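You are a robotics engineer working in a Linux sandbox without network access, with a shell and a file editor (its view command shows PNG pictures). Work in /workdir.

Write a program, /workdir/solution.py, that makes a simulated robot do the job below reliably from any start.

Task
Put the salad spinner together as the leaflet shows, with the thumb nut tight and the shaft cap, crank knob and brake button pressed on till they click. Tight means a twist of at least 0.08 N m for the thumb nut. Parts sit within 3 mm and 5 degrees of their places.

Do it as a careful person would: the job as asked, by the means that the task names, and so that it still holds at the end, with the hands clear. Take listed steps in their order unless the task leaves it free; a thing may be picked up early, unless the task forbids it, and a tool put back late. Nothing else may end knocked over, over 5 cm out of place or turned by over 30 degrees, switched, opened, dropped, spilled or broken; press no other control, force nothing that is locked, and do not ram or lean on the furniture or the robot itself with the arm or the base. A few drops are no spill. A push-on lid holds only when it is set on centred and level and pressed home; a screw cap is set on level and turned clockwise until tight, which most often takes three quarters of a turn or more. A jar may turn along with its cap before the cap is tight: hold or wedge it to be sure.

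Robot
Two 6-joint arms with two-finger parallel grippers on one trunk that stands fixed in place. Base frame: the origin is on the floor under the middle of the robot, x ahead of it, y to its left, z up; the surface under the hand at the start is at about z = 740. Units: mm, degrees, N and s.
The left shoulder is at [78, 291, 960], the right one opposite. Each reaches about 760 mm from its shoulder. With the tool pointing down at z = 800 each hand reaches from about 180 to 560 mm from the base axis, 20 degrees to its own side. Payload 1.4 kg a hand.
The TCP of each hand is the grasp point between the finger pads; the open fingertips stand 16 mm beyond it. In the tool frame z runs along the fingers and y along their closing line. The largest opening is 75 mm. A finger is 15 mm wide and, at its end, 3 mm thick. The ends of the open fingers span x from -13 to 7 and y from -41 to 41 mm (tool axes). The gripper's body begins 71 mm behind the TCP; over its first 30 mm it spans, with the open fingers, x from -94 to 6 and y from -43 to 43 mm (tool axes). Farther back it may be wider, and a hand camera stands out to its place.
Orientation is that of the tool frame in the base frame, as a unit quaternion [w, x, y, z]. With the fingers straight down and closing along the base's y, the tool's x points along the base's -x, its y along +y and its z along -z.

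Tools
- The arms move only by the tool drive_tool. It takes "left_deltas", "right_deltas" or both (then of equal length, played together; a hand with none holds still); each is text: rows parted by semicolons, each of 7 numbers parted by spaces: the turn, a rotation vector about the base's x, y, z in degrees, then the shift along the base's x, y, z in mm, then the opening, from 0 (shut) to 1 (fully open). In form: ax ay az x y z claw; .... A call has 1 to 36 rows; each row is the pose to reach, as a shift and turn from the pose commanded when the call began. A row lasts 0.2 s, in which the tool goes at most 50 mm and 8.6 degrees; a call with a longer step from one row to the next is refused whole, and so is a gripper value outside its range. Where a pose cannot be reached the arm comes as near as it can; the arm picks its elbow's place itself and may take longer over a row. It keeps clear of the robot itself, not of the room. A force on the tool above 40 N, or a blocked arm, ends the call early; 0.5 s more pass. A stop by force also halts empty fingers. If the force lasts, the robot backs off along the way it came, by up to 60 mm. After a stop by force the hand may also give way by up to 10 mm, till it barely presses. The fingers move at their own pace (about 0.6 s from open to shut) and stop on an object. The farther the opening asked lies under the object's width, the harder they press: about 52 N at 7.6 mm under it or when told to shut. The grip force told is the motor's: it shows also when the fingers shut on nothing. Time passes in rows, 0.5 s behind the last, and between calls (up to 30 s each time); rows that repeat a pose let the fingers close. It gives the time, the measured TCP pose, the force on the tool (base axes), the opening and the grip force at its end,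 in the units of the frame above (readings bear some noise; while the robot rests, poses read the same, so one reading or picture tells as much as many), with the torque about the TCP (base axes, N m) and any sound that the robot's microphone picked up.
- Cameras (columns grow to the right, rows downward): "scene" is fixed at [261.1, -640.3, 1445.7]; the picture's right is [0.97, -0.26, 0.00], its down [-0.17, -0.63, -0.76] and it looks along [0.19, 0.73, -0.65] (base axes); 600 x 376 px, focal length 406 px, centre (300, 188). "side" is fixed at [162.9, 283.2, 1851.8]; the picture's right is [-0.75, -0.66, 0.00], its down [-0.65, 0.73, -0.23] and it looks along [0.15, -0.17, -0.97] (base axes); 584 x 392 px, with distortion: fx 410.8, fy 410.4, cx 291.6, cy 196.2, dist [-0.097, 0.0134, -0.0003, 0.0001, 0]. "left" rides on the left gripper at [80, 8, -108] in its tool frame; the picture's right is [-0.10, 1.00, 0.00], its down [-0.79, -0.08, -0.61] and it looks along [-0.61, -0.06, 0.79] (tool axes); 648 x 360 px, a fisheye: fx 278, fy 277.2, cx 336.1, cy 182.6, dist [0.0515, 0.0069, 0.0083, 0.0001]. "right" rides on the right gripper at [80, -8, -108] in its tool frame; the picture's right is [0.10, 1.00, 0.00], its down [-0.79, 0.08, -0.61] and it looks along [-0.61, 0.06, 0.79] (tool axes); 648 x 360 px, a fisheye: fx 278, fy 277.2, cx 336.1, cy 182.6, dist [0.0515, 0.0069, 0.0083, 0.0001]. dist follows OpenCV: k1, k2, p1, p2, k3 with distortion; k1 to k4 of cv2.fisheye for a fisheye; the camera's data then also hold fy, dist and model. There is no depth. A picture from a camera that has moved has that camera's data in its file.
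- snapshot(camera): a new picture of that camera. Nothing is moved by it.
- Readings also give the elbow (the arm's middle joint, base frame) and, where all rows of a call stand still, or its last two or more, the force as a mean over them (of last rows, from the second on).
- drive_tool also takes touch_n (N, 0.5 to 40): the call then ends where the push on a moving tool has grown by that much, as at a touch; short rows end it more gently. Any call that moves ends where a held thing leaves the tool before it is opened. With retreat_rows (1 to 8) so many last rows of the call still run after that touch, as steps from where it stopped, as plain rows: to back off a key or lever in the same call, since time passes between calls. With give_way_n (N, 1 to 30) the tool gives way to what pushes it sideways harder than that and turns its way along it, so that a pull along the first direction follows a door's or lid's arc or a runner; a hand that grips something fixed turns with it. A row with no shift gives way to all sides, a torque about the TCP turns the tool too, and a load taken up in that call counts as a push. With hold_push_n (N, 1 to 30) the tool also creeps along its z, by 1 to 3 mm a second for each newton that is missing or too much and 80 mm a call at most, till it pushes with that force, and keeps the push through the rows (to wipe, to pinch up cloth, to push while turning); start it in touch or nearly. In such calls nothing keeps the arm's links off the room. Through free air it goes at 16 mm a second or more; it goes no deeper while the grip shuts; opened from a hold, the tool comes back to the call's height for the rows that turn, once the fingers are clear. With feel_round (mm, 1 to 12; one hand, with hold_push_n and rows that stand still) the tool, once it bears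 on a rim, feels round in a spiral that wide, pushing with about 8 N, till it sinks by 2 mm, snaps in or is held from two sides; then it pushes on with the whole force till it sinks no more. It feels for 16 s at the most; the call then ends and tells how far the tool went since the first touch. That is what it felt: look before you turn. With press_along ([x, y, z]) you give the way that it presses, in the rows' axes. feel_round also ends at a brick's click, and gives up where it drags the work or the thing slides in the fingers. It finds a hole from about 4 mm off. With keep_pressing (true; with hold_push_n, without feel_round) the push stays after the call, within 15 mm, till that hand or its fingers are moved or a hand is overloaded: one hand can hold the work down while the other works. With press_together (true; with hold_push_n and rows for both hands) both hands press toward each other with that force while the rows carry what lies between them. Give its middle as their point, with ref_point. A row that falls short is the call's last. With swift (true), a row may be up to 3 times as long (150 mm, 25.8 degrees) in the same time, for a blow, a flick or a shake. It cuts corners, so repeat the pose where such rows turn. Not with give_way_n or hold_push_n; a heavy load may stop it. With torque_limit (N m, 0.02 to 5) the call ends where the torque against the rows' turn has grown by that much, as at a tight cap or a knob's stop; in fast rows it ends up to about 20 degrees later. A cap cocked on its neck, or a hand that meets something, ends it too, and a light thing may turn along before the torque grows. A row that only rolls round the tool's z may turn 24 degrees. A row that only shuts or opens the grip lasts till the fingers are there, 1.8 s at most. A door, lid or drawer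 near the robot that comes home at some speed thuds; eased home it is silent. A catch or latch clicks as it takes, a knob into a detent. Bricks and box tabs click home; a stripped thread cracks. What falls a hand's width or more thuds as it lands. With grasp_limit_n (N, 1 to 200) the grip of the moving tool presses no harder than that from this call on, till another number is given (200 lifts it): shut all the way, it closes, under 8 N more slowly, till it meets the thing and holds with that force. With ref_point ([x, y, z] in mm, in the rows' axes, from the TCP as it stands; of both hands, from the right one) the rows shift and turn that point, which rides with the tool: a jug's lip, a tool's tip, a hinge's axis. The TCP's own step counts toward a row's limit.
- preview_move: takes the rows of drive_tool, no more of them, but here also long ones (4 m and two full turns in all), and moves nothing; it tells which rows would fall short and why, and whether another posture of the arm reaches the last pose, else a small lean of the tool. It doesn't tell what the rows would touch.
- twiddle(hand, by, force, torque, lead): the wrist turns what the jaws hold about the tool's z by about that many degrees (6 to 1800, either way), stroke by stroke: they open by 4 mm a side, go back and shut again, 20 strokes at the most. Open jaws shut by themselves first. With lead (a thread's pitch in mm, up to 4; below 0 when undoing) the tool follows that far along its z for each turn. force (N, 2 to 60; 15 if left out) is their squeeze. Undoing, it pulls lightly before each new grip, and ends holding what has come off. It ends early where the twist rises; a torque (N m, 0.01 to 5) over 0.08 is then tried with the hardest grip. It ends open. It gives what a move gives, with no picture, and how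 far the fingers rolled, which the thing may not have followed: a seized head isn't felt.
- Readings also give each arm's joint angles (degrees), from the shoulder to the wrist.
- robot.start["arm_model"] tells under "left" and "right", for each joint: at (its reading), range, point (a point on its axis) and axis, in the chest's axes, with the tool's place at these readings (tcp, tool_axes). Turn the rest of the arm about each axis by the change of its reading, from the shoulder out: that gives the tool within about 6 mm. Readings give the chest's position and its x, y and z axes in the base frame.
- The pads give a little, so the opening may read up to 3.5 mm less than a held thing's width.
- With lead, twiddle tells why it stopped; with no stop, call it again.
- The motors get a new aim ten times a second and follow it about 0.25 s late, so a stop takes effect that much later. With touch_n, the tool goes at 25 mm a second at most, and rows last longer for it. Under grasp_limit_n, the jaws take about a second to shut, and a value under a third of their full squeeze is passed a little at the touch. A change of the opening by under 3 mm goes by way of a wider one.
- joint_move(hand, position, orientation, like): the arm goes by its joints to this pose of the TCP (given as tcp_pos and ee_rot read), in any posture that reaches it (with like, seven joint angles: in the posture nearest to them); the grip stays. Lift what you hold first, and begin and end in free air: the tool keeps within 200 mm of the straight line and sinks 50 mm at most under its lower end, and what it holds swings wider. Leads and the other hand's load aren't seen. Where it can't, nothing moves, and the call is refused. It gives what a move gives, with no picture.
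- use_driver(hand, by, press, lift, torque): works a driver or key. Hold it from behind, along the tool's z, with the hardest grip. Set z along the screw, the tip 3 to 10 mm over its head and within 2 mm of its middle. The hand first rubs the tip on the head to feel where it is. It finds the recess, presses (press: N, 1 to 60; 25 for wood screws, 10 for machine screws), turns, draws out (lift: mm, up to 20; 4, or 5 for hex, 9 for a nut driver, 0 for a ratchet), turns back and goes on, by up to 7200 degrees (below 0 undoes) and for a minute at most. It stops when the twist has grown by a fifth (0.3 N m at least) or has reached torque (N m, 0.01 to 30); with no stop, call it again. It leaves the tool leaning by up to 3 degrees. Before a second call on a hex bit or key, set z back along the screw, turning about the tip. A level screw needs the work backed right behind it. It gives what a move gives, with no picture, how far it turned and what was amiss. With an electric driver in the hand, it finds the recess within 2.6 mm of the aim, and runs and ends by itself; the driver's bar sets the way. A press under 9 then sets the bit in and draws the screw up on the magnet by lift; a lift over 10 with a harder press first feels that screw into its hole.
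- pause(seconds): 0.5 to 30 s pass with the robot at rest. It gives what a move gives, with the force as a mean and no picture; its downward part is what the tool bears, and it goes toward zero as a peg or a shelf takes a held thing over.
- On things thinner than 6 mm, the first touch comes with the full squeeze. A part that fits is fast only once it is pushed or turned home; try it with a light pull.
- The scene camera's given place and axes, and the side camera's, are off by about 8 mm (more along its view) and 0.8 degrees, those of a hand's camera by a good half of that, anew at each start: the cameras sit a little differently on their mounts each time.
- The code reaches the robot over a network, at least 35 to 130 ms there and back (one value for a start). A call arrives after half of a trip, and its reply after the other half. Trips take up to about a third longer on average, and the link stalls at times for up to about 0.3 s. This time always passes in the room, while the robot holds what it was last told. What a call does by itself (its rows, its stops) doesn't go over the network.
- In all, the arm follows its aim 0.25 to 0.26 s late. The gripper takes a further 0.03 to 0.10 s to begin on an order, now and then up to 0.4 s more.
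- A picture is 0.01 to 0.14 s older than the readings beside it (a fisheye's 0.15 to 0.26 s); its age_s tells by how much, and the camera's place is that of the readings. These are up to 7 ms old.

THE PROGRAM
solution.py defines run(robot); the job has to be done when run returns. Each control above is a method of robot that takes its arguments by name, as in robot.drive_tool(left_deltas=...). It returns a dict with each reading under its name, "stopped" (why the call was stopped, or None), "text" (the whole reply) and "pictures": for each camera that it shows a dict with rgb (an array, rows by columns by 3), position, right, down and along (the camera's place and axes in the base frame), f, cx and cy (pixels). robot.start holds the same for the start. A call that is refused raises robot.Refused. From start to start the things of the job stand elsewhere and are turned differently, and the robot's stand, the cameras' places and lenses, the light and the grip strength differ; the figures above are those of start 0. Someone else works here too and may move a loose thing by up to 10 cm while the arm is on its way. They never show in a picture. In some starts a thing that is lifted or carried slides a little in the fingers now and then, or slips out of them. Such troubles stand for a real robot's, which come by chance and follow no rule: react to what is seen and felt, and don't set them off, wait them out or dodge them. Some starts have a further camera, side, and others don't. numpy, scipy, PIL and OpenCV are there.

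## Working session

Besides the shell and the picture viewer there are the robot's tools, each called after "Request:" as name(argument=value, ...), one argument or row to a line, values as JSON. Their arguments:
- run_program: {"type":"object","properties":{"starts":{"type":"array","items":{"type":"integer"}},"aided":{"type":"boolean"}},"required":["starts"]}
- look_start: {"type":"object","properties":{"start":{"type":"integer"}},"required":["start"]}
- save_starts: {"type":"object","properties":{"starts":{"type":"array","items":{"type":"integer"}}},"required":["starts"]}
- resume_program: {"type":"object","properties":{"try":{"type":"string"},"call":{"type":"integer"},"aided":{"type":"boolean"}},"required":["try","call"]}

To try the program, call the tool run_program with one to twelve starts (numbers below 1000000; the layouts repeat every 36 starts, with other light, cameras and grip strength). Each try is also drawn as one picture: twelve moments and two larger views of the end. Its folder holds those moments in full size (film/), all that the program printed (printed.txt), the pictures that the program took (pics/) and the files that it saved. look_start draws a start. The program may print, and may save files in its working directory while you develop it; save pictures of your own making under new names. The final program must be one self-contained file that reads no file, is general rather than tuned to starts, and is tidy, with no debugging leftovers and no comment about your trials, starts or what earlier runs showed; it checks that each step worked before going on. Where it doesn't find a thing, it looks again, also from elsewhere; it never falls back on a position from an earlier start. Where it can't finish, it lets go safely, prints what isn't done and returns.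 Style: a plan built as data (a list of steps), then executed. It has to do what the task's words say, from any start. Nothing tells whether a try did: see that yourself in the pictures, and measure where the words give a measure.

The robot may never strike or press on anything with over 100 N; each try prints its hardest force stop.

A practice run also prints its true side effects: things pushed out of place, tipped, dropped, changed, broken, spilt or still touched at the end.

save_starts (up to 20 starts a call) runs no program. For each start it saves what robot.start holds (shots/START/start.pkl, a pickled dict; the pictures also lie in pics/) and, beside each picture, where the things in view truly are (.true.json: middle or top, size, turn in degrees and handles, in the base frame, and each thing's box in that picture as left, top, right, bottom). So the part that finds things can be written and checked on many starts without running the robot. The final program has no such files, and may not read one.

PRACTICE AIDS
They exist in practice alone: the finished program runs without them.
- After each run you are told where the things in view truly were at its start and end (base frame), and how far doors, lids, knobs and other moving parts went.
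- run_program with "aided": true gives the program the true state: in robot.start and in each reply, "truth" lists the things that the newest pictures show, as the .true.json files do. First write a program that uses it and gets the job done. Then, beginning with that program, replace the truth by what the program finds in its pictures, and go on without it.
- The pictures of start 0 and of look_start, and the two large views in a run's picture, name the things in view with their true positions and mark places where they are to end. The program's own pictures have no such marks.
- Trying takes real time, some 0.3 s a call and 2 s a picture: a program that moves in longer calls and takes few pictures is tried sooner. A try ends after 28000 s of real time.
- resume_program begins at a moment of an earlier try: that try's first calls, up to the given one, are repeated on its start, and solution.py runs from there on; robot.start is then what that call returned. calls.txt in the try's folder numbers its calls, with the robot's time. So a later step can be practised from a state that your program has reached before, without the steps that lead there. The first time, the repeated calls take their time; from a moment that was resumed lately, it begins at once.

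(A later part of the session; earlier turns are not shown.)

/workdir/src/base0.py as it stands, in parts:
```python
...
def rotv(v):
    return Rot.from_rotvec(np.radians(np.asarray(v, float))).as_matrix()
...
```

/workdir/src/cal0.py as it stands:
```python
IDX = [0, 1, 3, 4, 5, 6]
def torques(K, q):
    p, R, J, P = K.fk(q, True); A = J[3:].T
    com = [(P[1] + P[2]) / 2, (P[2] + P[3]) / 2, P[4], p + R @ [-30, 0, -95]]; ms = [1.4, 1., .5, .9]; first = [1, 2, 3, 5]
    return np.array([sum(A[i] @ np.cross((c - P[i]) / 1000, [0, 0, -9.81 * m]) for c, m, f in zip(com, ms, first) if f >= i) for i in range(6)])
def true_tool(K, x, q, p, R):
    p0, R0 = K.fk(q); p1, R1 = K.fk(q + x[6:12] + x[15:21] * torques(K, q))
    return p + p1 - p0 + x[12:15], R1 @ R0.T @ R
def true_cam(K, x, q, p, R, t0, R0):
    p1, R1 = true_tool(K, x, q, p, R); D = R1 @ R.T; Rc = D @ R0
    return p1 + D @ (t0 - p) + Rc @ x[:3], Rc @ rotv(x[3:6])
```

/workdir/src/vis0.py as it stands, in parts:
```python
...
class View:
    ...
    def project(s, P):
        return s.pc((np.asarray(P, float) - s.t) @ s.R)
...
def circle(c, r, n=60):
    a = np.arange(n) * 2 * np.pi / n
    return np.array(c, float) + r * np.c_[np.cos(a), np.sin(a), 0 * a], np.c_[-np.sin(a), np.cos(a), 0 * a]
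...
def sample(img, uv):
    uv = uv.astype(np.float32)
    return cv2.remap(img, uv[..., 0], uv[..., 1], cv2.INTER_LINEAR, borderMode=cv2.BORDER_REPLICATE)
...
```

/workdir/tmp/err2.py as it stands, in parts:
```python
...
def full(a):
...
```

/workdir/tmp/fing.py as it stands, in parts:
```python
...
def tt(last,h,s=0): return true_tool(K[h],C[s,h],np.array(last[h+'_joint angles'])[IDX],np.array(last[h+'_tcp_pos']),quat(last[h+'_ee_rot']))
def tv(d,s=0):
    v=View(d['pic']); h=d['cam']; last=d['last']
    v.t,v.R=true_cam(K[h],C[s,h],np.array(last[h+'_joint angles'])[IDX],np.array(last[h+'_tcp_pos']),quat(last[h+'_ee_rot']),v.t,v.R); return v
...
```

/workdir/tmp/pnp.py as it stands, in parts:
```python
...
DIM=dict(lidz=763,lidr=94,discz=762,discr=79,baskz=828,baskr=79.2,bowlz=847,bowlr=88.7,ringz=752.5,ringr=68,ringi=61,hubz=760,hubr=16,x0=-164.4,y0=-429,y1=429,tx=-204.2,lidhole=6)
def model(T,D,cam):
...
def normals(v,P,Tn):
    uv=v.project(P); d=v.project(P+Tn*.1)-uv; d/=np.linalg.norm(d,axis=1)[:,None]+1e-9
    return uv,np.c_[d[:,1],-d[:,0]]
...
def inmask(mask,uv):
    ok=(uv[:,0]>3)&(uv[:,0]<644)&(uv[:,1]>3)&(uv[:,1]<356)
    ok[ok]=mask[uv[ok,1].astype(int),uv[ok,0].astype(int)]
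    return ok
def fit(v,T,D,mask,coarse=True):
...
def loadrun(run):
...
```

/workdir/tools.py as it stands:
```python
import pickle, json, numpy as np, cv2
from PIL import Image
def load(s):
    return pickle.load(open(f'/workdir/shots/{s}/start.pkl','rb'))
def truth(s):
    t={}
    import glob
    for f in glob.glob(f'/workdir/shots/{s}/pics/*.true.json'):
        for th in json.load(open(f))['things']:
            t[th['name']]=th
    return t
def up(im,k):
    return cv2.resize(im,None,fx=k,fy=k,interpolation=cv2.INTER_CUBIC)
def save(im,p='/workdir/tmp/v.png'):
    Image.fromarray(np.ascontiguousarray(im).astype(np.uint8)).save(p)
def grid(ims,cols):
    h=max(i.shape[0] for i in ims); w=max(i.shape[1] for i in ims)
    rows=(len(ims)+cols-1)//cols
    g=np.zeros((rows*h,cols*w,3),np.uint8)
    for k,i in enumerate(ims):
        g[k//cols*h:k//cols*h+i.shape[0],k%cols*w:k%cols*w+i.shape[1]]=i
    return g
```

View /workdir/tmp/v.png

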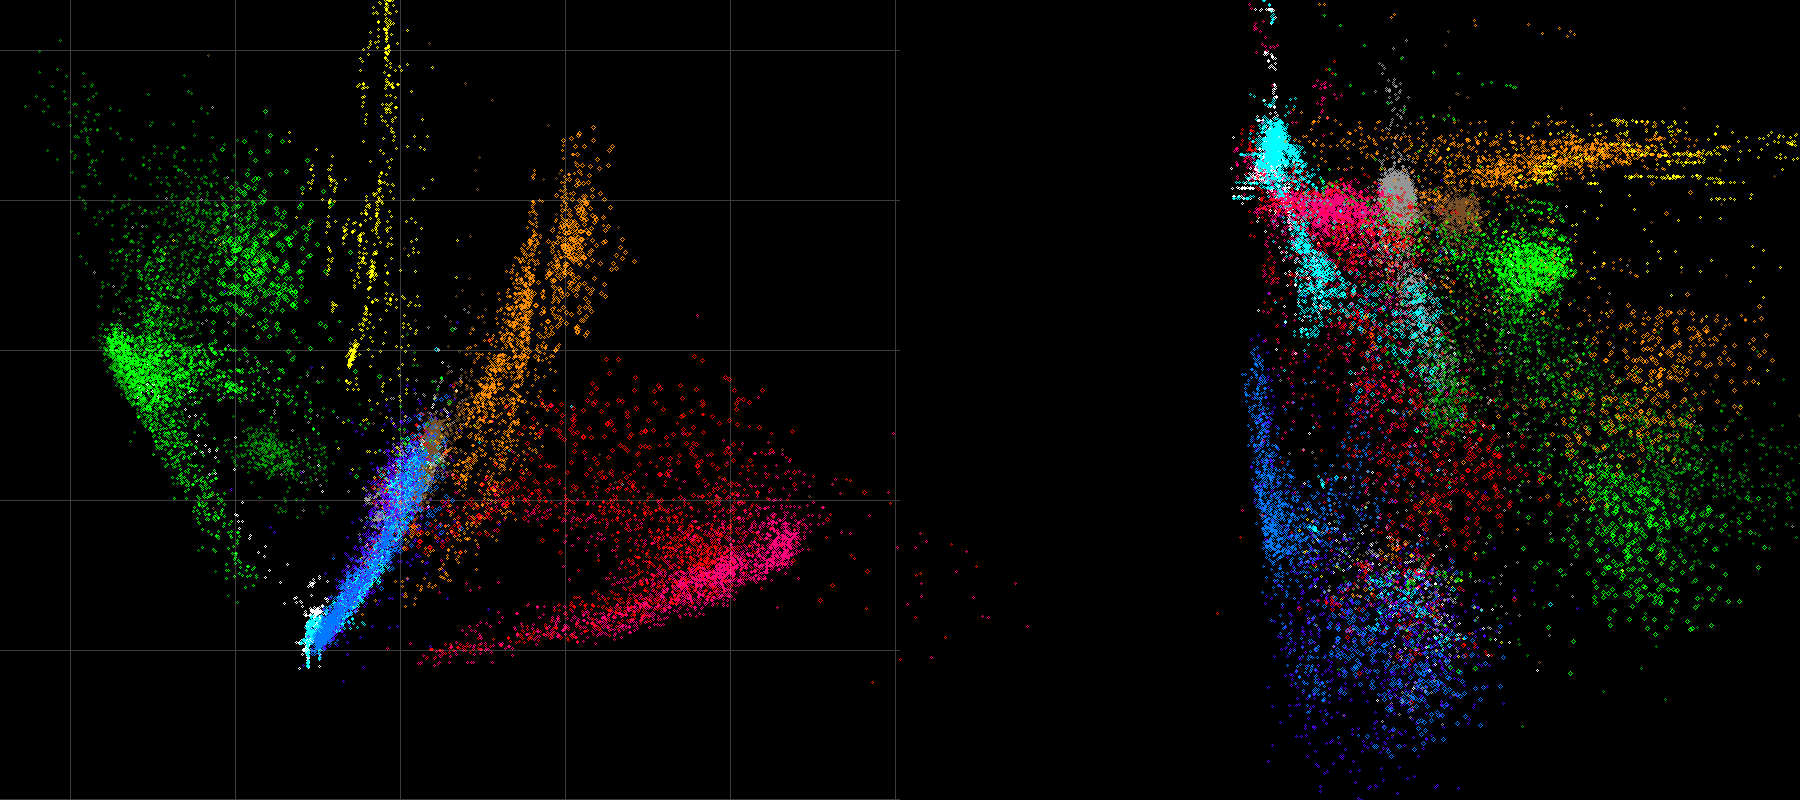

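```bash
cd /workdir
cat > tmp/prof2.py <<'EOF'
import sys; sys.path.insert(0,'tmp')
from pnp import *
from fing import tv,tt
def rect(v,o,ex,ey,ra,rb,res,step=10):
    a,b=np.meshgrid(np.arange(*ra,res),np.arange(rb[1],rb[0],-res)); im=255*(sample(v.img,v.project(np.array(o)+a[...,None]*ex+b[...,None]*ey))/255)**.6
    for k in range(-200,200,step):
        if ra[0]<=k<ra[1]: im[::4,int((k-ra[0])/res)]=(0,255,255) if k else (255,0,0)
        if rb[0]<k<=rb[1]: im[int((rb[1]-k)/res),::4]=(0,255,255) if k else (255,0,0)
    return im
ims=[]
d=pickle.load(open('runs/005_start0/s003_left_cal.pkl','rb')); v=tv(d); p,R=tt(d['last'],'left')
ims.append(rect(v,p+R[:,0]*6.27,R[:,1],R[:,2],(-100,100),(-90,30),.33))
V=[v for s in(0,1,18) for v in loadrun('runs/005_start%d'%s)]
for name,ra,rb,res in (('spinner basket',(-100,100),(-20,100),.33),('spinner lid',(-100,100),(-40,80),.33),('drive disc',(-100,100),(-40,80),.33),('spinner bowl',(-100,100),(-10,110),.33),('spinner lid',(-100,100),(-100,100),.45)):
    def score(v):
        t=v.d['truth'][name]; c=np.array(t['centre']); u=v.t-c; ok=inmask(v.mask,v.project(circle(c,95,16)[0])).all()
        return ok*(t['tilt']==0)*(np.linalg.norm(u[:2]) if rb[0]>-100 else u[2])/np.linalg.norm(u)**1.5
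    v=max(V,key=score); fit(v,v.d['truth'],DIM,v.mask); t=v.d['truth'][name]; c=np.r_[t['centre'][:2],752]; u=v.t-c; print(name,u.round(),v.inl/v.tot); u[2]=0; u/=np.linalg.norm(u)
    if rb[0]>-100: ims.append(rect(v,c,np.cross([0,0,1],u),np.array([0,0,1.]),ra,rb,res))
    else: Rz=rotv([0,0,t['yaw']]); ims.append(rect(v,c+[0,0,11.2],Rz[:,0],Rz[:,1],ra,rb,res))
save(grid(ims,3))
EOF
python tmp/prof2.py
```

```text
spinner basket [-307. -181.  257.] 0.79375
spinner lid [-272.  -35.  220.] 0.6772486772486772
drive disc [-149. -326.  261.] 0.7491408934707904
spinner bowl [ -58. -335.  250.] 0.559322033898305
spinner lid [  -2. -141.  275.] 0.6467532467532467
```

View /workdir/tmp/v.png

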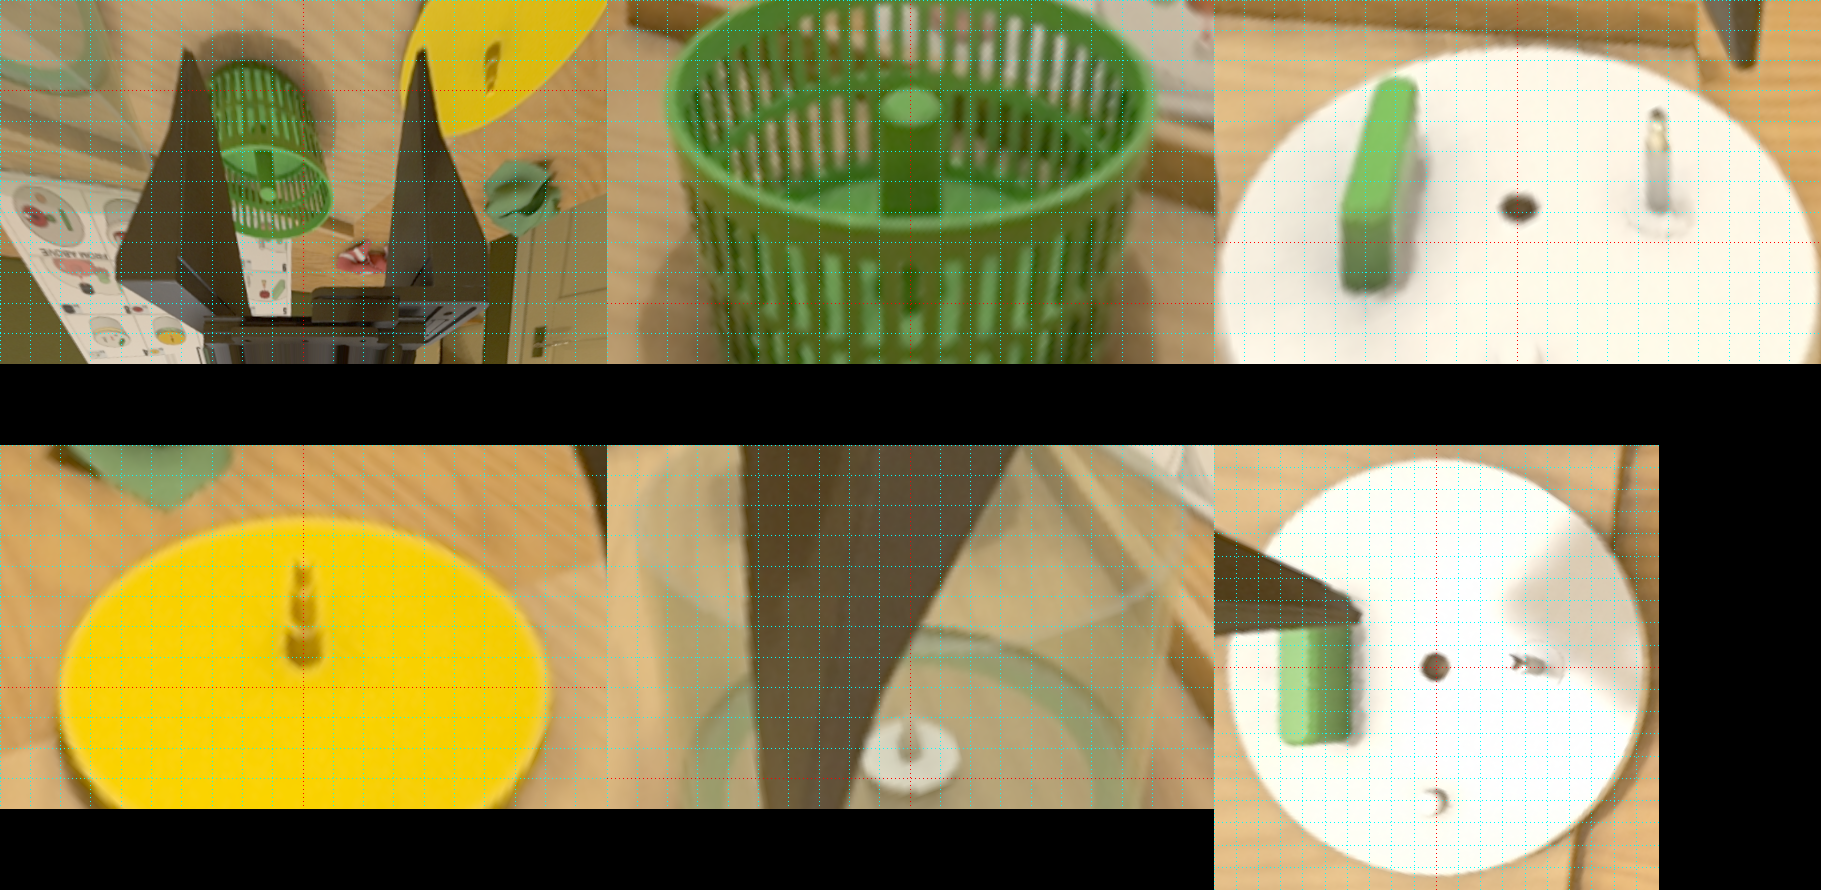

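```bash
cd /workdir
cat > src/p1_geom.py <<'EOF'
"""Puts the salad spinner together with two arms and their hand cameras.

The parts are known by their shapes. Their places, and the errors of the arms' readings, are
estimated together from the outlines in the pictures. Units: mm, degrees, N.
"""
import math
from dataclasses import dataclass, field
from itertools import combinations, product

import cv2
import numpy as np
from scipy.spatial import ConvexHull
from scipy.spatial.transform import Rotation

X, Y, Z = np.eye(3)
TABLE_TOP, BOARD_TOP = 740., 752.


class Trouble(Exception):
    """A step did not work out; it may be tried again."""


# ---------------------------------------------------------------- geometry

def norm(v):
    return np.linalg.norm(v, axis=-1)


def unit(v):
    return v / (norm(v)[..., None] + 1e-12)


def turn(vector):
    return Rotation.from_rotvec(np.array(vector, float), degrees=True).as_matrix()


def turn_of(matrix):
    return Rotation.from_matrix(matrix).as_rotvec(degrees=True)


def about(axis, degrees):
    return turn(np.asarray(degrees, float)[..., None] * axis)


def pose(place=(0, 0, 0), axes=np.eye(3)):
    place = np.asarray(place, float)
    result = np.zeros(np.broadcast_shapes(place.shape[:-1], axes.shape[:-2]) + (4, 4))
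    result[..., :3, :3], result[..., :3, 3], result[..., 3, 3] = axes, place, 1
    return result


def inverse(frame):
    return np.linalg.inv(frame)


def carry(frame, points):
    return np.asarray(points, float) @ np.swapaxes(frame[..., :3, :3], -1, -2) + (
        frame[:3, 3] if frame.ndim == 2 else frame[..., None, :3, 3])


def shifted(frame, by):
    return pose(by) @ frame


def spun(frame, centre, rotation):
    return pose(centre - rotation @ centre, rotation) @ frame


def tilt_of(axis):
    return np.degrees(np.arccos(np.clip(axis[..., 2], -1, 1)))


def heading(vector):
    return np.degrees(np.arctan2(vector[..., 1], vector[..., 0]))


def wrapped(degrees, period=360):
    return (degrees + period / 2) % period - period / 2


def leaning(axis):
    """The shortest turn that takes the vertical to this axis."""
    hinge = np.cross(Z, axis)
    return about(unit(hinge) if norm(hinge) > 1e-6 else X, tilt_of(axis))


def tool_axes(yaw, pitch):
    """Fingers down, then swung forward by pitch about their closing line, then turned by yaw."""
    return about(Z, yaw) @ about(-Y, pitch) @ np.diag([-1., 1, -1])


def ring(radius, count, height=0., phase=0.):
    angle = (np.arange(count) + phase) * 2 * np.pi / count
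    return np.c_[radius * np.cos(angle), radius * np.sin(angle), np.full(count, float(height))]


def grid(*ranges):
    return np.stack(np.meshgrid(*ranges, indexing='ij'), -1).reshape(-1, len(ranges)).astype(float)


def motions(frame):
    """Twists (shift, turn about the origin) for a mm along and a degree about each axis."""
    axes = frame[:3, :3]
    spin = axes * math.radians(1)
    return np.block([[axes, np.cross(frame[:3, 3], spin.T).T], [np.zeros((3, 3)), spin]])


class Chain:
    """An arm's kinematics: a base joint, three parallel joints and a two-joint wrist."""
    USED = [0, 1, 3, 4, 5, 6]
    REST = np.array([0., 0, 90, 90, 90, 0])
    IDEAL = np.array([Z, Y, Y, Y, X, Z])

    def __init__(self, model, chest):
        self.limits = np.array(model['range'], float)[self.USED]
        at = np.array(model['at'])[self.USED]
        moved, points, axes = np.eye(4), [], []
        for joint, change in zip(self.USED, self.REST - at):
            point, axis = np.add(model['point'][joint], chest), unit(np.array(model['axis'][joint]))
            points.append(carry(moved, point))
            axes.append(moved[:3, :3] @ axis)
            moved = moved @ spun(np.eye(4), point, about(axis, change))
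        self.signs = np.sign((np.array(axes) * self.IDEAL).sum(1))
        self.points = np.array(points)
        self.points[:, 1] = self.points[0, 1]
        self.points[4:, 0], self.points[4:, 2] = points[5][0], points[4][2]
        self.home = pose(carry(moved, np.add(model['tcp'], chest)), tool_axes(0, 0))
        self.base = self.points[0] * [1, 1, 0]

    def links(self, joints):
        frames, moved = [], np.eye(4)
        for i, (point, axis) in enumerate(zip(self.points, self.IDEAL)):
            rotation = about(axis, (joints[..., i] - self.REST[i]) * self.signs[i])
            moved = moved @ pose(point - rotation @ point, rotation)
            frames.append(moved)
        return frames

    def tool(self, joints):
        return self.links(joints)[-1] @ self.home

    def twists(self, joints):
        """The tool's twist for a degree of each joint, and a point on each joint's axis."""
        frames = np.array(self.links(joints))
        points = np.einsum('nij,nj->ni', frames[:, :3, :3], self.points) + frames[:, :3, 3]
        spin = np.einsum('nij,nj->ni', frames[:, :3, :3], self.IDEAL * self.signs[:, None]) * math.radians(1)
        return np.c_[np.cross(points, spin), spin].T, points

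    def joints(self, tool):
        """Joint angles for tool poses; out of reach, the elbow comes out as zero or less."""
        moved = tool @ inverse(self.home)
        centre = moved[..., :3, :3] @ self.points[5] + moved[..., :3, 3] - self.base
        swing = heading(centre)
        wrist = about(Z, -swing) @ moved[..., :3, :3]
        pitch = np.arctan2(wrist[..., 0, 2], wrist[..., 2, 2])
        flat = (self.points - self.base) @ [1j, 0, 1]
        upper, fore = flat[2] - flat[1], flat[3] - flat[2]
        goal = (1j * norm(centre[..., :2]) + centre[..., 2]
                - (flat[5] - flat[3]) * np.exp(1j * pitch) - flat[1])
        cosine = (abs(goal) ** 2 - abs(upper) ** 2 - abs(fore) ** 2) / (2 * abs(upper * fore))
        elbow = np.arccos(np.clip(cosine, -1, 1)) - np.angle(fore / upper)
        shoulder = np.angle(goal / (upper + fore * np.exp(1j * elbow)))
        angles = np.degrees([np.radians(swing), shoulder, elbow, pitch - shoulder - elbow,
                             np.arcsin(np.clip(-wrist[..., 1, 2], -1, 1)),
                             np.arctan2(wrist[..., 1, 0], wrist[..., 1, 1])])
        result = np.moveaxis(angles, 0, -1) * self.signs + self.REST
        result[..., 2] = np.where(cosine < 1, result[..., 2], -1)
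        return result

    def margin(self, joints):
        """Degrees left to the nearest joint limit or to a stretched elbow."""
        room = np.minimum(joints - self.limits[:, 0], self.limits[:, 1] - joints).min(-1)
        return np.minimum(room, joints[..., 2] - 22)

    def weight_torques(self, joints, load):
        twists, points = self.twists(joints)
        tool = self.tool(joints)
        masses = [(1, 1.4, points[1:3].mean(0)), (2, 1., points[2:4].mean(0)), (3, .5, points[4]),
                  (5, .9, carry(tool, [-30, 0, -95])), (5, load, tool[:3, 3])]
        torques = np.zeros(6)
        for last, mass, centre in masses:
            drop = -(twists[2] + np.cross(twists[3:].T, centre)[:, 2]) / math.radians(1)
            torques[:last + 1] += mass * 9.81e-3 * drop[:last + 1]
        return torques


EOF
cat > src/p2_shapes.py <<'EOF'
# ---------------------------------------------------------------- shapes

@dataclass
class Solid:
    """A convex piece. Each edge sample holds its place, its tangent and its two faces' normals."""
    colour: str
    corners: np.ndarray
    planes: np.ndarray
    edges: np.ndarray
    opaque: bool = True


def samples(points, tangents, one, other):
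    return np.stack(np.broadcast_arrays(points, tangents, one, other), -2).reshape(-1, 4, 3)


def drum(colour, radius, low, high, top=None, at=(0, 0), opaque=True):
    top = radius if top is None else top
    count, shift = int(np.clip(top * 2.4, 12, 96)), np.r_[at, 0]
    slope = Z * (radius - top) / (high - low)
    out = ring(1, count)
    edges = [samples(out * r + Z * z + shift, np.cross(Z, out), unit(out + slope), face)
             for r, z, face in ((radius, low, -Z), (top, high, Z))]
    out, rungs = ring(1, 36), int(np.clip((high - low) / 3, 0, 8))
    for part in (np.arange(rungs) + .5) / max(rungs, 1):
        points = out * (radius + (top - radius) * part) + Z * (low + (high - low) * part) + shift
        edges.append(samples(points, unit(Z * (high - low) + out * (top - radius)),
                             unit(ring(1, 36, phase=.5) + slope), unit(ring(1, 36, phase=-.5) + slope)))
    out = ring(1, min(count, 48))
    corners = np.r_[out * radius + Z * low, out * top + Z * high] + shift
    sides = unit(out + slope)
    planes = np.r_[np.c_[sides, -(sides * corners[:len(out)]).sum(1)], [[0, 0, -1, low], [0, 0, 1, -high]]]
    return Solid(colour, corners, planes, np.concatenate(edges), opaque)


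def prism(colour, corners, spacing=4., opaque=True):
    corners = np.array(corners, float)
    planes = np.unique(ConvexHull(corners).equations.round(5), axis=0)
    touching = abs(corners @ planes[:, :3].T + planes[:, 3]) < 1e-2
    edges = []
    for a, b in combinations(range(len(planes)), 2):
        ends = corners[touching[:, a] & touching[:, b]]
        if len(ends) == 2:
            count = round(norm(ends[1] - ends[0]) / spacing)
            points = ends[0] + np.outer((np.arange(count) + .5) / max(count, 1), ends[1] - ends[0])
            edges.append(samples(points, unit(ends[1] - ends[0]), planes[a, :3], planes[b, :3]))
    return Solid(colour, corners, planes, np.concatenate(edges), opaque)


def block(colour, xs, ys, zs, spacing=4., opaque=True):
    return prism(colour, list(product(xs, ys, zs)), spacing, opaque)


def teeth(count, root, tip, half_width, low, high):
    tooth = [(r, side * w, z) for r, w, zs in ((root - .5, half_width, (low, high)), (tip, .55, (low + 1.5, high - 1.5)))
             for side in (1, -1) for z in zs]
    return [prism('red', tooth @ about(Z, 360 * i / count).T, 6.) for i in range(count)]


def mark(colour, points, tangents, facing=Z):
    """A flat contour with the named colour on its left; it hides nothing."""
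    return colour, samples(points, tangents, facing, np.cross(tangents, facing))


def round_mark(colour, radius, height, count, at=(0, 0), inside=1):
    out = ring(1, count)
    return mark(colour, out * radius + np.r_[at, height], np.cross(Z, out) * inside)


def straight_mark(colour, start, end, count):
    start, end = np.array(start, float), np.array(end, float)
    return mark(colour, start + np.outer((np.arange(count) + .5) / count, end - start), unit(end - start))


class Shape:
    def __init__(self, solids, marks=(), period=0.):
        self.solids, self.period = solids, period
        self.corners = np.concatenate([s.corners for s in solids])
        self.height = self.corners[:, 2].max()
        self.radius = norm(self.corners[:, :2]).max()
        self.middle = (self.corners.min(0) + self.corners.max(0)) / 2
        self.extent = norm(self.corners - self.middle).max()
        contours = [(s.colour, s.edges) for s in solids if s.colour] + list(marks)
        self.edges = np.concatenate([np.zeros((0, 4, 3))] + [e for _, e in contours])
        self.colours = np.array([c for c, e in contours for _ in e], dtype='U8')
        self.is_mark = np.arange(len(self.edges)) >= sum(len(s.edges) for s in solids if s.colour)
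        self.planes = np.concatenate([s.planes for s in solids])
        self.starts = np.cumsum([0] + [len(s.planes) for s in solids[:-1]])
        self.opaque = np.array([s.opaque for s in solids])
        self.solid_colours = np.array([s.colour for s in solids], dtype='U8')

    def hit(self, origin, rays):
        """Depth and colour of the first opaque solid on each ray."""
        rate, room = rays @ self.planes[:, :3].T + 1e-12, -(self.planes[:, :3] @ origin + self.planes[:, 3])
        depth = room / rate
        enter = np.maximum.reduceat(np.where(rate < 0, depth, -np.inf), self.starts, axis=1)
        leave = np.minimum.reduceat(np.where(rate > 0, depth, np.inf), self.starts, axis=1)
        enter[(enter >= leave) | (enter <= 0) | ~self.opaque] = np.inf
        return enter.min(1), self.solid_colours[enter.argmin(1)]

    def distance(self, points):
        """A lower bound of each point's distance to the shape, negative inside."""
        sides = points @ self.planes[:, :3].T + self.planes[:, 3]
        return np.maximum.reduceat(sides, self.starts, axis=-1).min(-1)


STUD, PEG, HANDLE, CRANK_PIN = (45., 0.), (0., -60.), (-48., 0.), (25., 0.)
BOARD_FRONT, BOARD_BACK, BOARD_SIDE, TABLE_FRONT = -164.4, 150., 429.3, -204.2

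SHAPES = {
    'board': Shape(
        [block('', (BOARD_FRONT, 165), (-BOARD_SIDE, BOARD_SIDE), (-12, 0), 500.),
         block('', (BOARD_BACK, 165), (-BOARD_SIDE, BOARD_SIDE), (0, 26), 500.)],
        [straight_mark('light', (BOARD_FRONT, BOARD_SIDE, 0), (BOARD_FRONT, -BOARD_SIDE, 0), 70),
         straight_mark('any', (TABLE_FRONT, BOARD_SIDE, -12), (TABLE_FRONT, -BOARD_SIDE, -12), 50),
         straight_mark('light', (BOARD_FRONT, -BOARD_SIDE, 0), (BOARD_BACK, -BOARD_SIDE, 0), 20),
         straight_mark('light', (BOARD_BACK, BOARD_SIDE, 0), (BOARD_FRONT, BOARD_SIDE, 0), 20)]),
    'bowl': Shape(
        [drum('', 76, 0, 95, top=89, opaque=False), drum('white', 16, 5, 8.4)],
        [round_mark('tinted', 60.3, .6, 60, inside=-1), round_mark('any', 88.7, 95.4, 72)]),
    'basket': Shape([drum('green', 64, 0, 70, top=76.5), drum('green', 78.5, 70, 76, top=79.2)]),
    'disc': Shape([drum('yellow', 79, 7, 10), drum('', 70, 0, 7), drum('yellow', 6, 10, 21.5),
                   drum('yellow', 4.3, 21.5, 33), drum('yellow', 3, 33, 42)]),
    'lid': Shape(
        [drum('white', 93.6, 8, 11.2), drum('', 84, 0, 8), block('green', (-56, -40), (-32, 32), (11.2, 33)),
         drum('metal', 4, 11.2, 32, at=STUD), drum('metal', 3, 32, 43, at=STUD), drum('', 6, 11.2, 19, at=PEG)],
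        [round_mark('any', 6.2, 11.2, 12)], period=360),
    'gear': Shape([drum('red', 9.6, 0, 12)] + teeth(10, 9.6, 14.6, 2.1, 0, 12), period=36),
    'wheel': Shape([drum('red', 29.6, 0, 11), drum('red', 9, 11, 21), drum('metal', 3, 11, 24, at=CRANK_PIN)]
                   + teeth(26, 29.6, 34.5, 2.1, 0, 11), period=360 / 26),
    'cap': Shape([drum('green', 10, 0, 16)]),
    'nut': Shape([drum('black', 12, 0, 16)]),
    'knob': Shape([drum('pale', 9, 0, 32)], [round_mark('white', 8.8, 32, 20)]),
    'button': Shape([drum('orange', 13, 0, 14)]),
}


def finger(side):
    outline = [(6.27, 0, 15), (-5.4, 0, 15), (6.27, 2.72, 15), (-5.4, 2.72, 15),
               (6.27, 0, -11), (-27.6, 0, -11), (6.27, 7.3, -11), (-20, 7.3, -11)]
    root = outline[4:] + [(6.27, 0, -71), (-79, 0, -71), (6.27, 24, -52), (6.27, 24, -71), (-60, 20, -71)]
    return Shape([prism('black', np.multiply(outline, (1, side, 1)), 2.5),
                  prism('', np.multiply(root, (1, side, 1)), 50.)])


FINGERS = {1: finger(1), -1: finger(-1)}
PALM = Shape([block('', (-94, 7), (-45, 45), (-150, -68), 100.), block('', (-60, 8), (-62, 62), (-80, -64), 100.)])


EOF
cat > tmp/t_kin.py <<'EOF'
exec(open('src/p1_geom.py').read()+open('src/p2_shapes.py').read())
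from tools import load
import pickle,glob
np.set_printoptions(precision=2,suppress=True,linewidth=200)
def rd(r,h):
    w,x,y,z=r[h+'_ee_rot']; return pose(r[h+'_tcp_pos'],Rotation.from_quat([x,y,z,w]).as_matrix())
for run in ('runs/020_start38','runs/020_start68'):
  st=pickle.load(open(run+'/start.pkl','rb')); G=[r for n,k,r in pickle.load(open(run+'/log.pkl','rb')) if 'left_tcp_pos' in r]
  for h in('left','right'):
    C=Chain(st['arm_model'][h],st['chest position']); T=np.array([rd(r,h) for r in G]); Q=np.array([r[h+'_joint angles'] for r in G])[:,C.USED]
    q=C.joints(T); print(h,C.signs,C.home[:3,3],(q-Q).mean(0),(q-Q).std(0),abs(C.tool(q)-T).max().round(4),(C.tool(Q)-T)[:,:3,3].std(0), C.weight_torques(q[5],0))
print(C.points); print({n:(len(s.edges),len(s.planes)) for n,s in SHAPES.items()}); print(st['pictures']['left'].keys(),{k:v for k,v in st['pictures']['left'].items() if k!='rgb'})
EOF
python tmp/t_kin.py
```

```text
left [-1.  1.  1.  1.  1.  1.] [ 281.03  300.02 1043.62] [-0.02 -0.01  0.01  0.02 -0.04  0.04] [0.04 0.04 0.06 0.05 0.04 0.06] 0.0 [0.17 0.23 0.16] [ 0.    8.19  4.5  -0.18 -0.13 -0.  ]
right [ 1.  1.  1.  1. -1. -1.] [ 280.99 -300.   1043.68] [ 0.02  0.03 -0.05  0.05  0.02  0.02] [0.04 0.05 0.06 0.06 0.05 0.05] 0.0 [0.2  0.19 0.22] [ 0.    5.56  4.57 -0.12 -0.02  0.  ]
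left [-1.  1.  1.  1.  1.  1.] [ 281.09  300.08 1043.66] [-0.01 -0.04  0.06 -0.04 -0.02 -0.02] [0.04 0.06 0.09 0.08 0.04 0.06] 0.0 [0.17 0.21 0.23] [ 0.    8.11  4.51 -0.17 -0.13  0.  ]
right [ 1.  1.  1.  1. -1. -1.] [ 281.09 -299.92 1043.73] [ 0.01 -0.02  0.06 -0.06  0.01  0.01] [0.04 0.06 0.1  0.08 0.05 0.05] 0.0 [0.27 0.2  0.26] [ 0.    5.57  4.57 -0.12 -0.02  0.  ]
[[  60.1  -299.9   919.1 ]
 [  80.1  -299.9   960.  ]
 [  80.07 -299.9  1224.02]
 [ 325.05 -299.9  1284.03]
 [ 325.1  -299.9  1210.07]
 [ 325.1  -299.9  1210.07]]
{'board': (160, 12), 'bowl': (244, 90), 'basket': (744, 100), 'disc': (628, 144), 'lid': (712, 150), 'gear': (326, 85), 'wheel': (880, 243), 'cap': (228, 26), 'nut': (236, 30), 'knob': (350, 23), 'button': (206, 33)}
dict_keys(['position', 'right', 'down', 'along', 'f', 'cx', 'cy', 'fy', 'dist', 'model', 'age_s', 'rgb']) {'position': array([ 196.2,  447.8, 1103.1]), 'right': array([0.1 , 1.  , 0.01]), 'down': array([ 0.79, -0.08,  0.61]), 'along': array([ 0.61, -0.05, -0.79]), 'f': 278.0, 'cx': 336.1, 'cy': 182.6, 'fy': 277.2, 'dist': array([0.05, 0.01, 0.01, 0.  ]), 'model': 'fisheye', 'age_s': 0.216}
```

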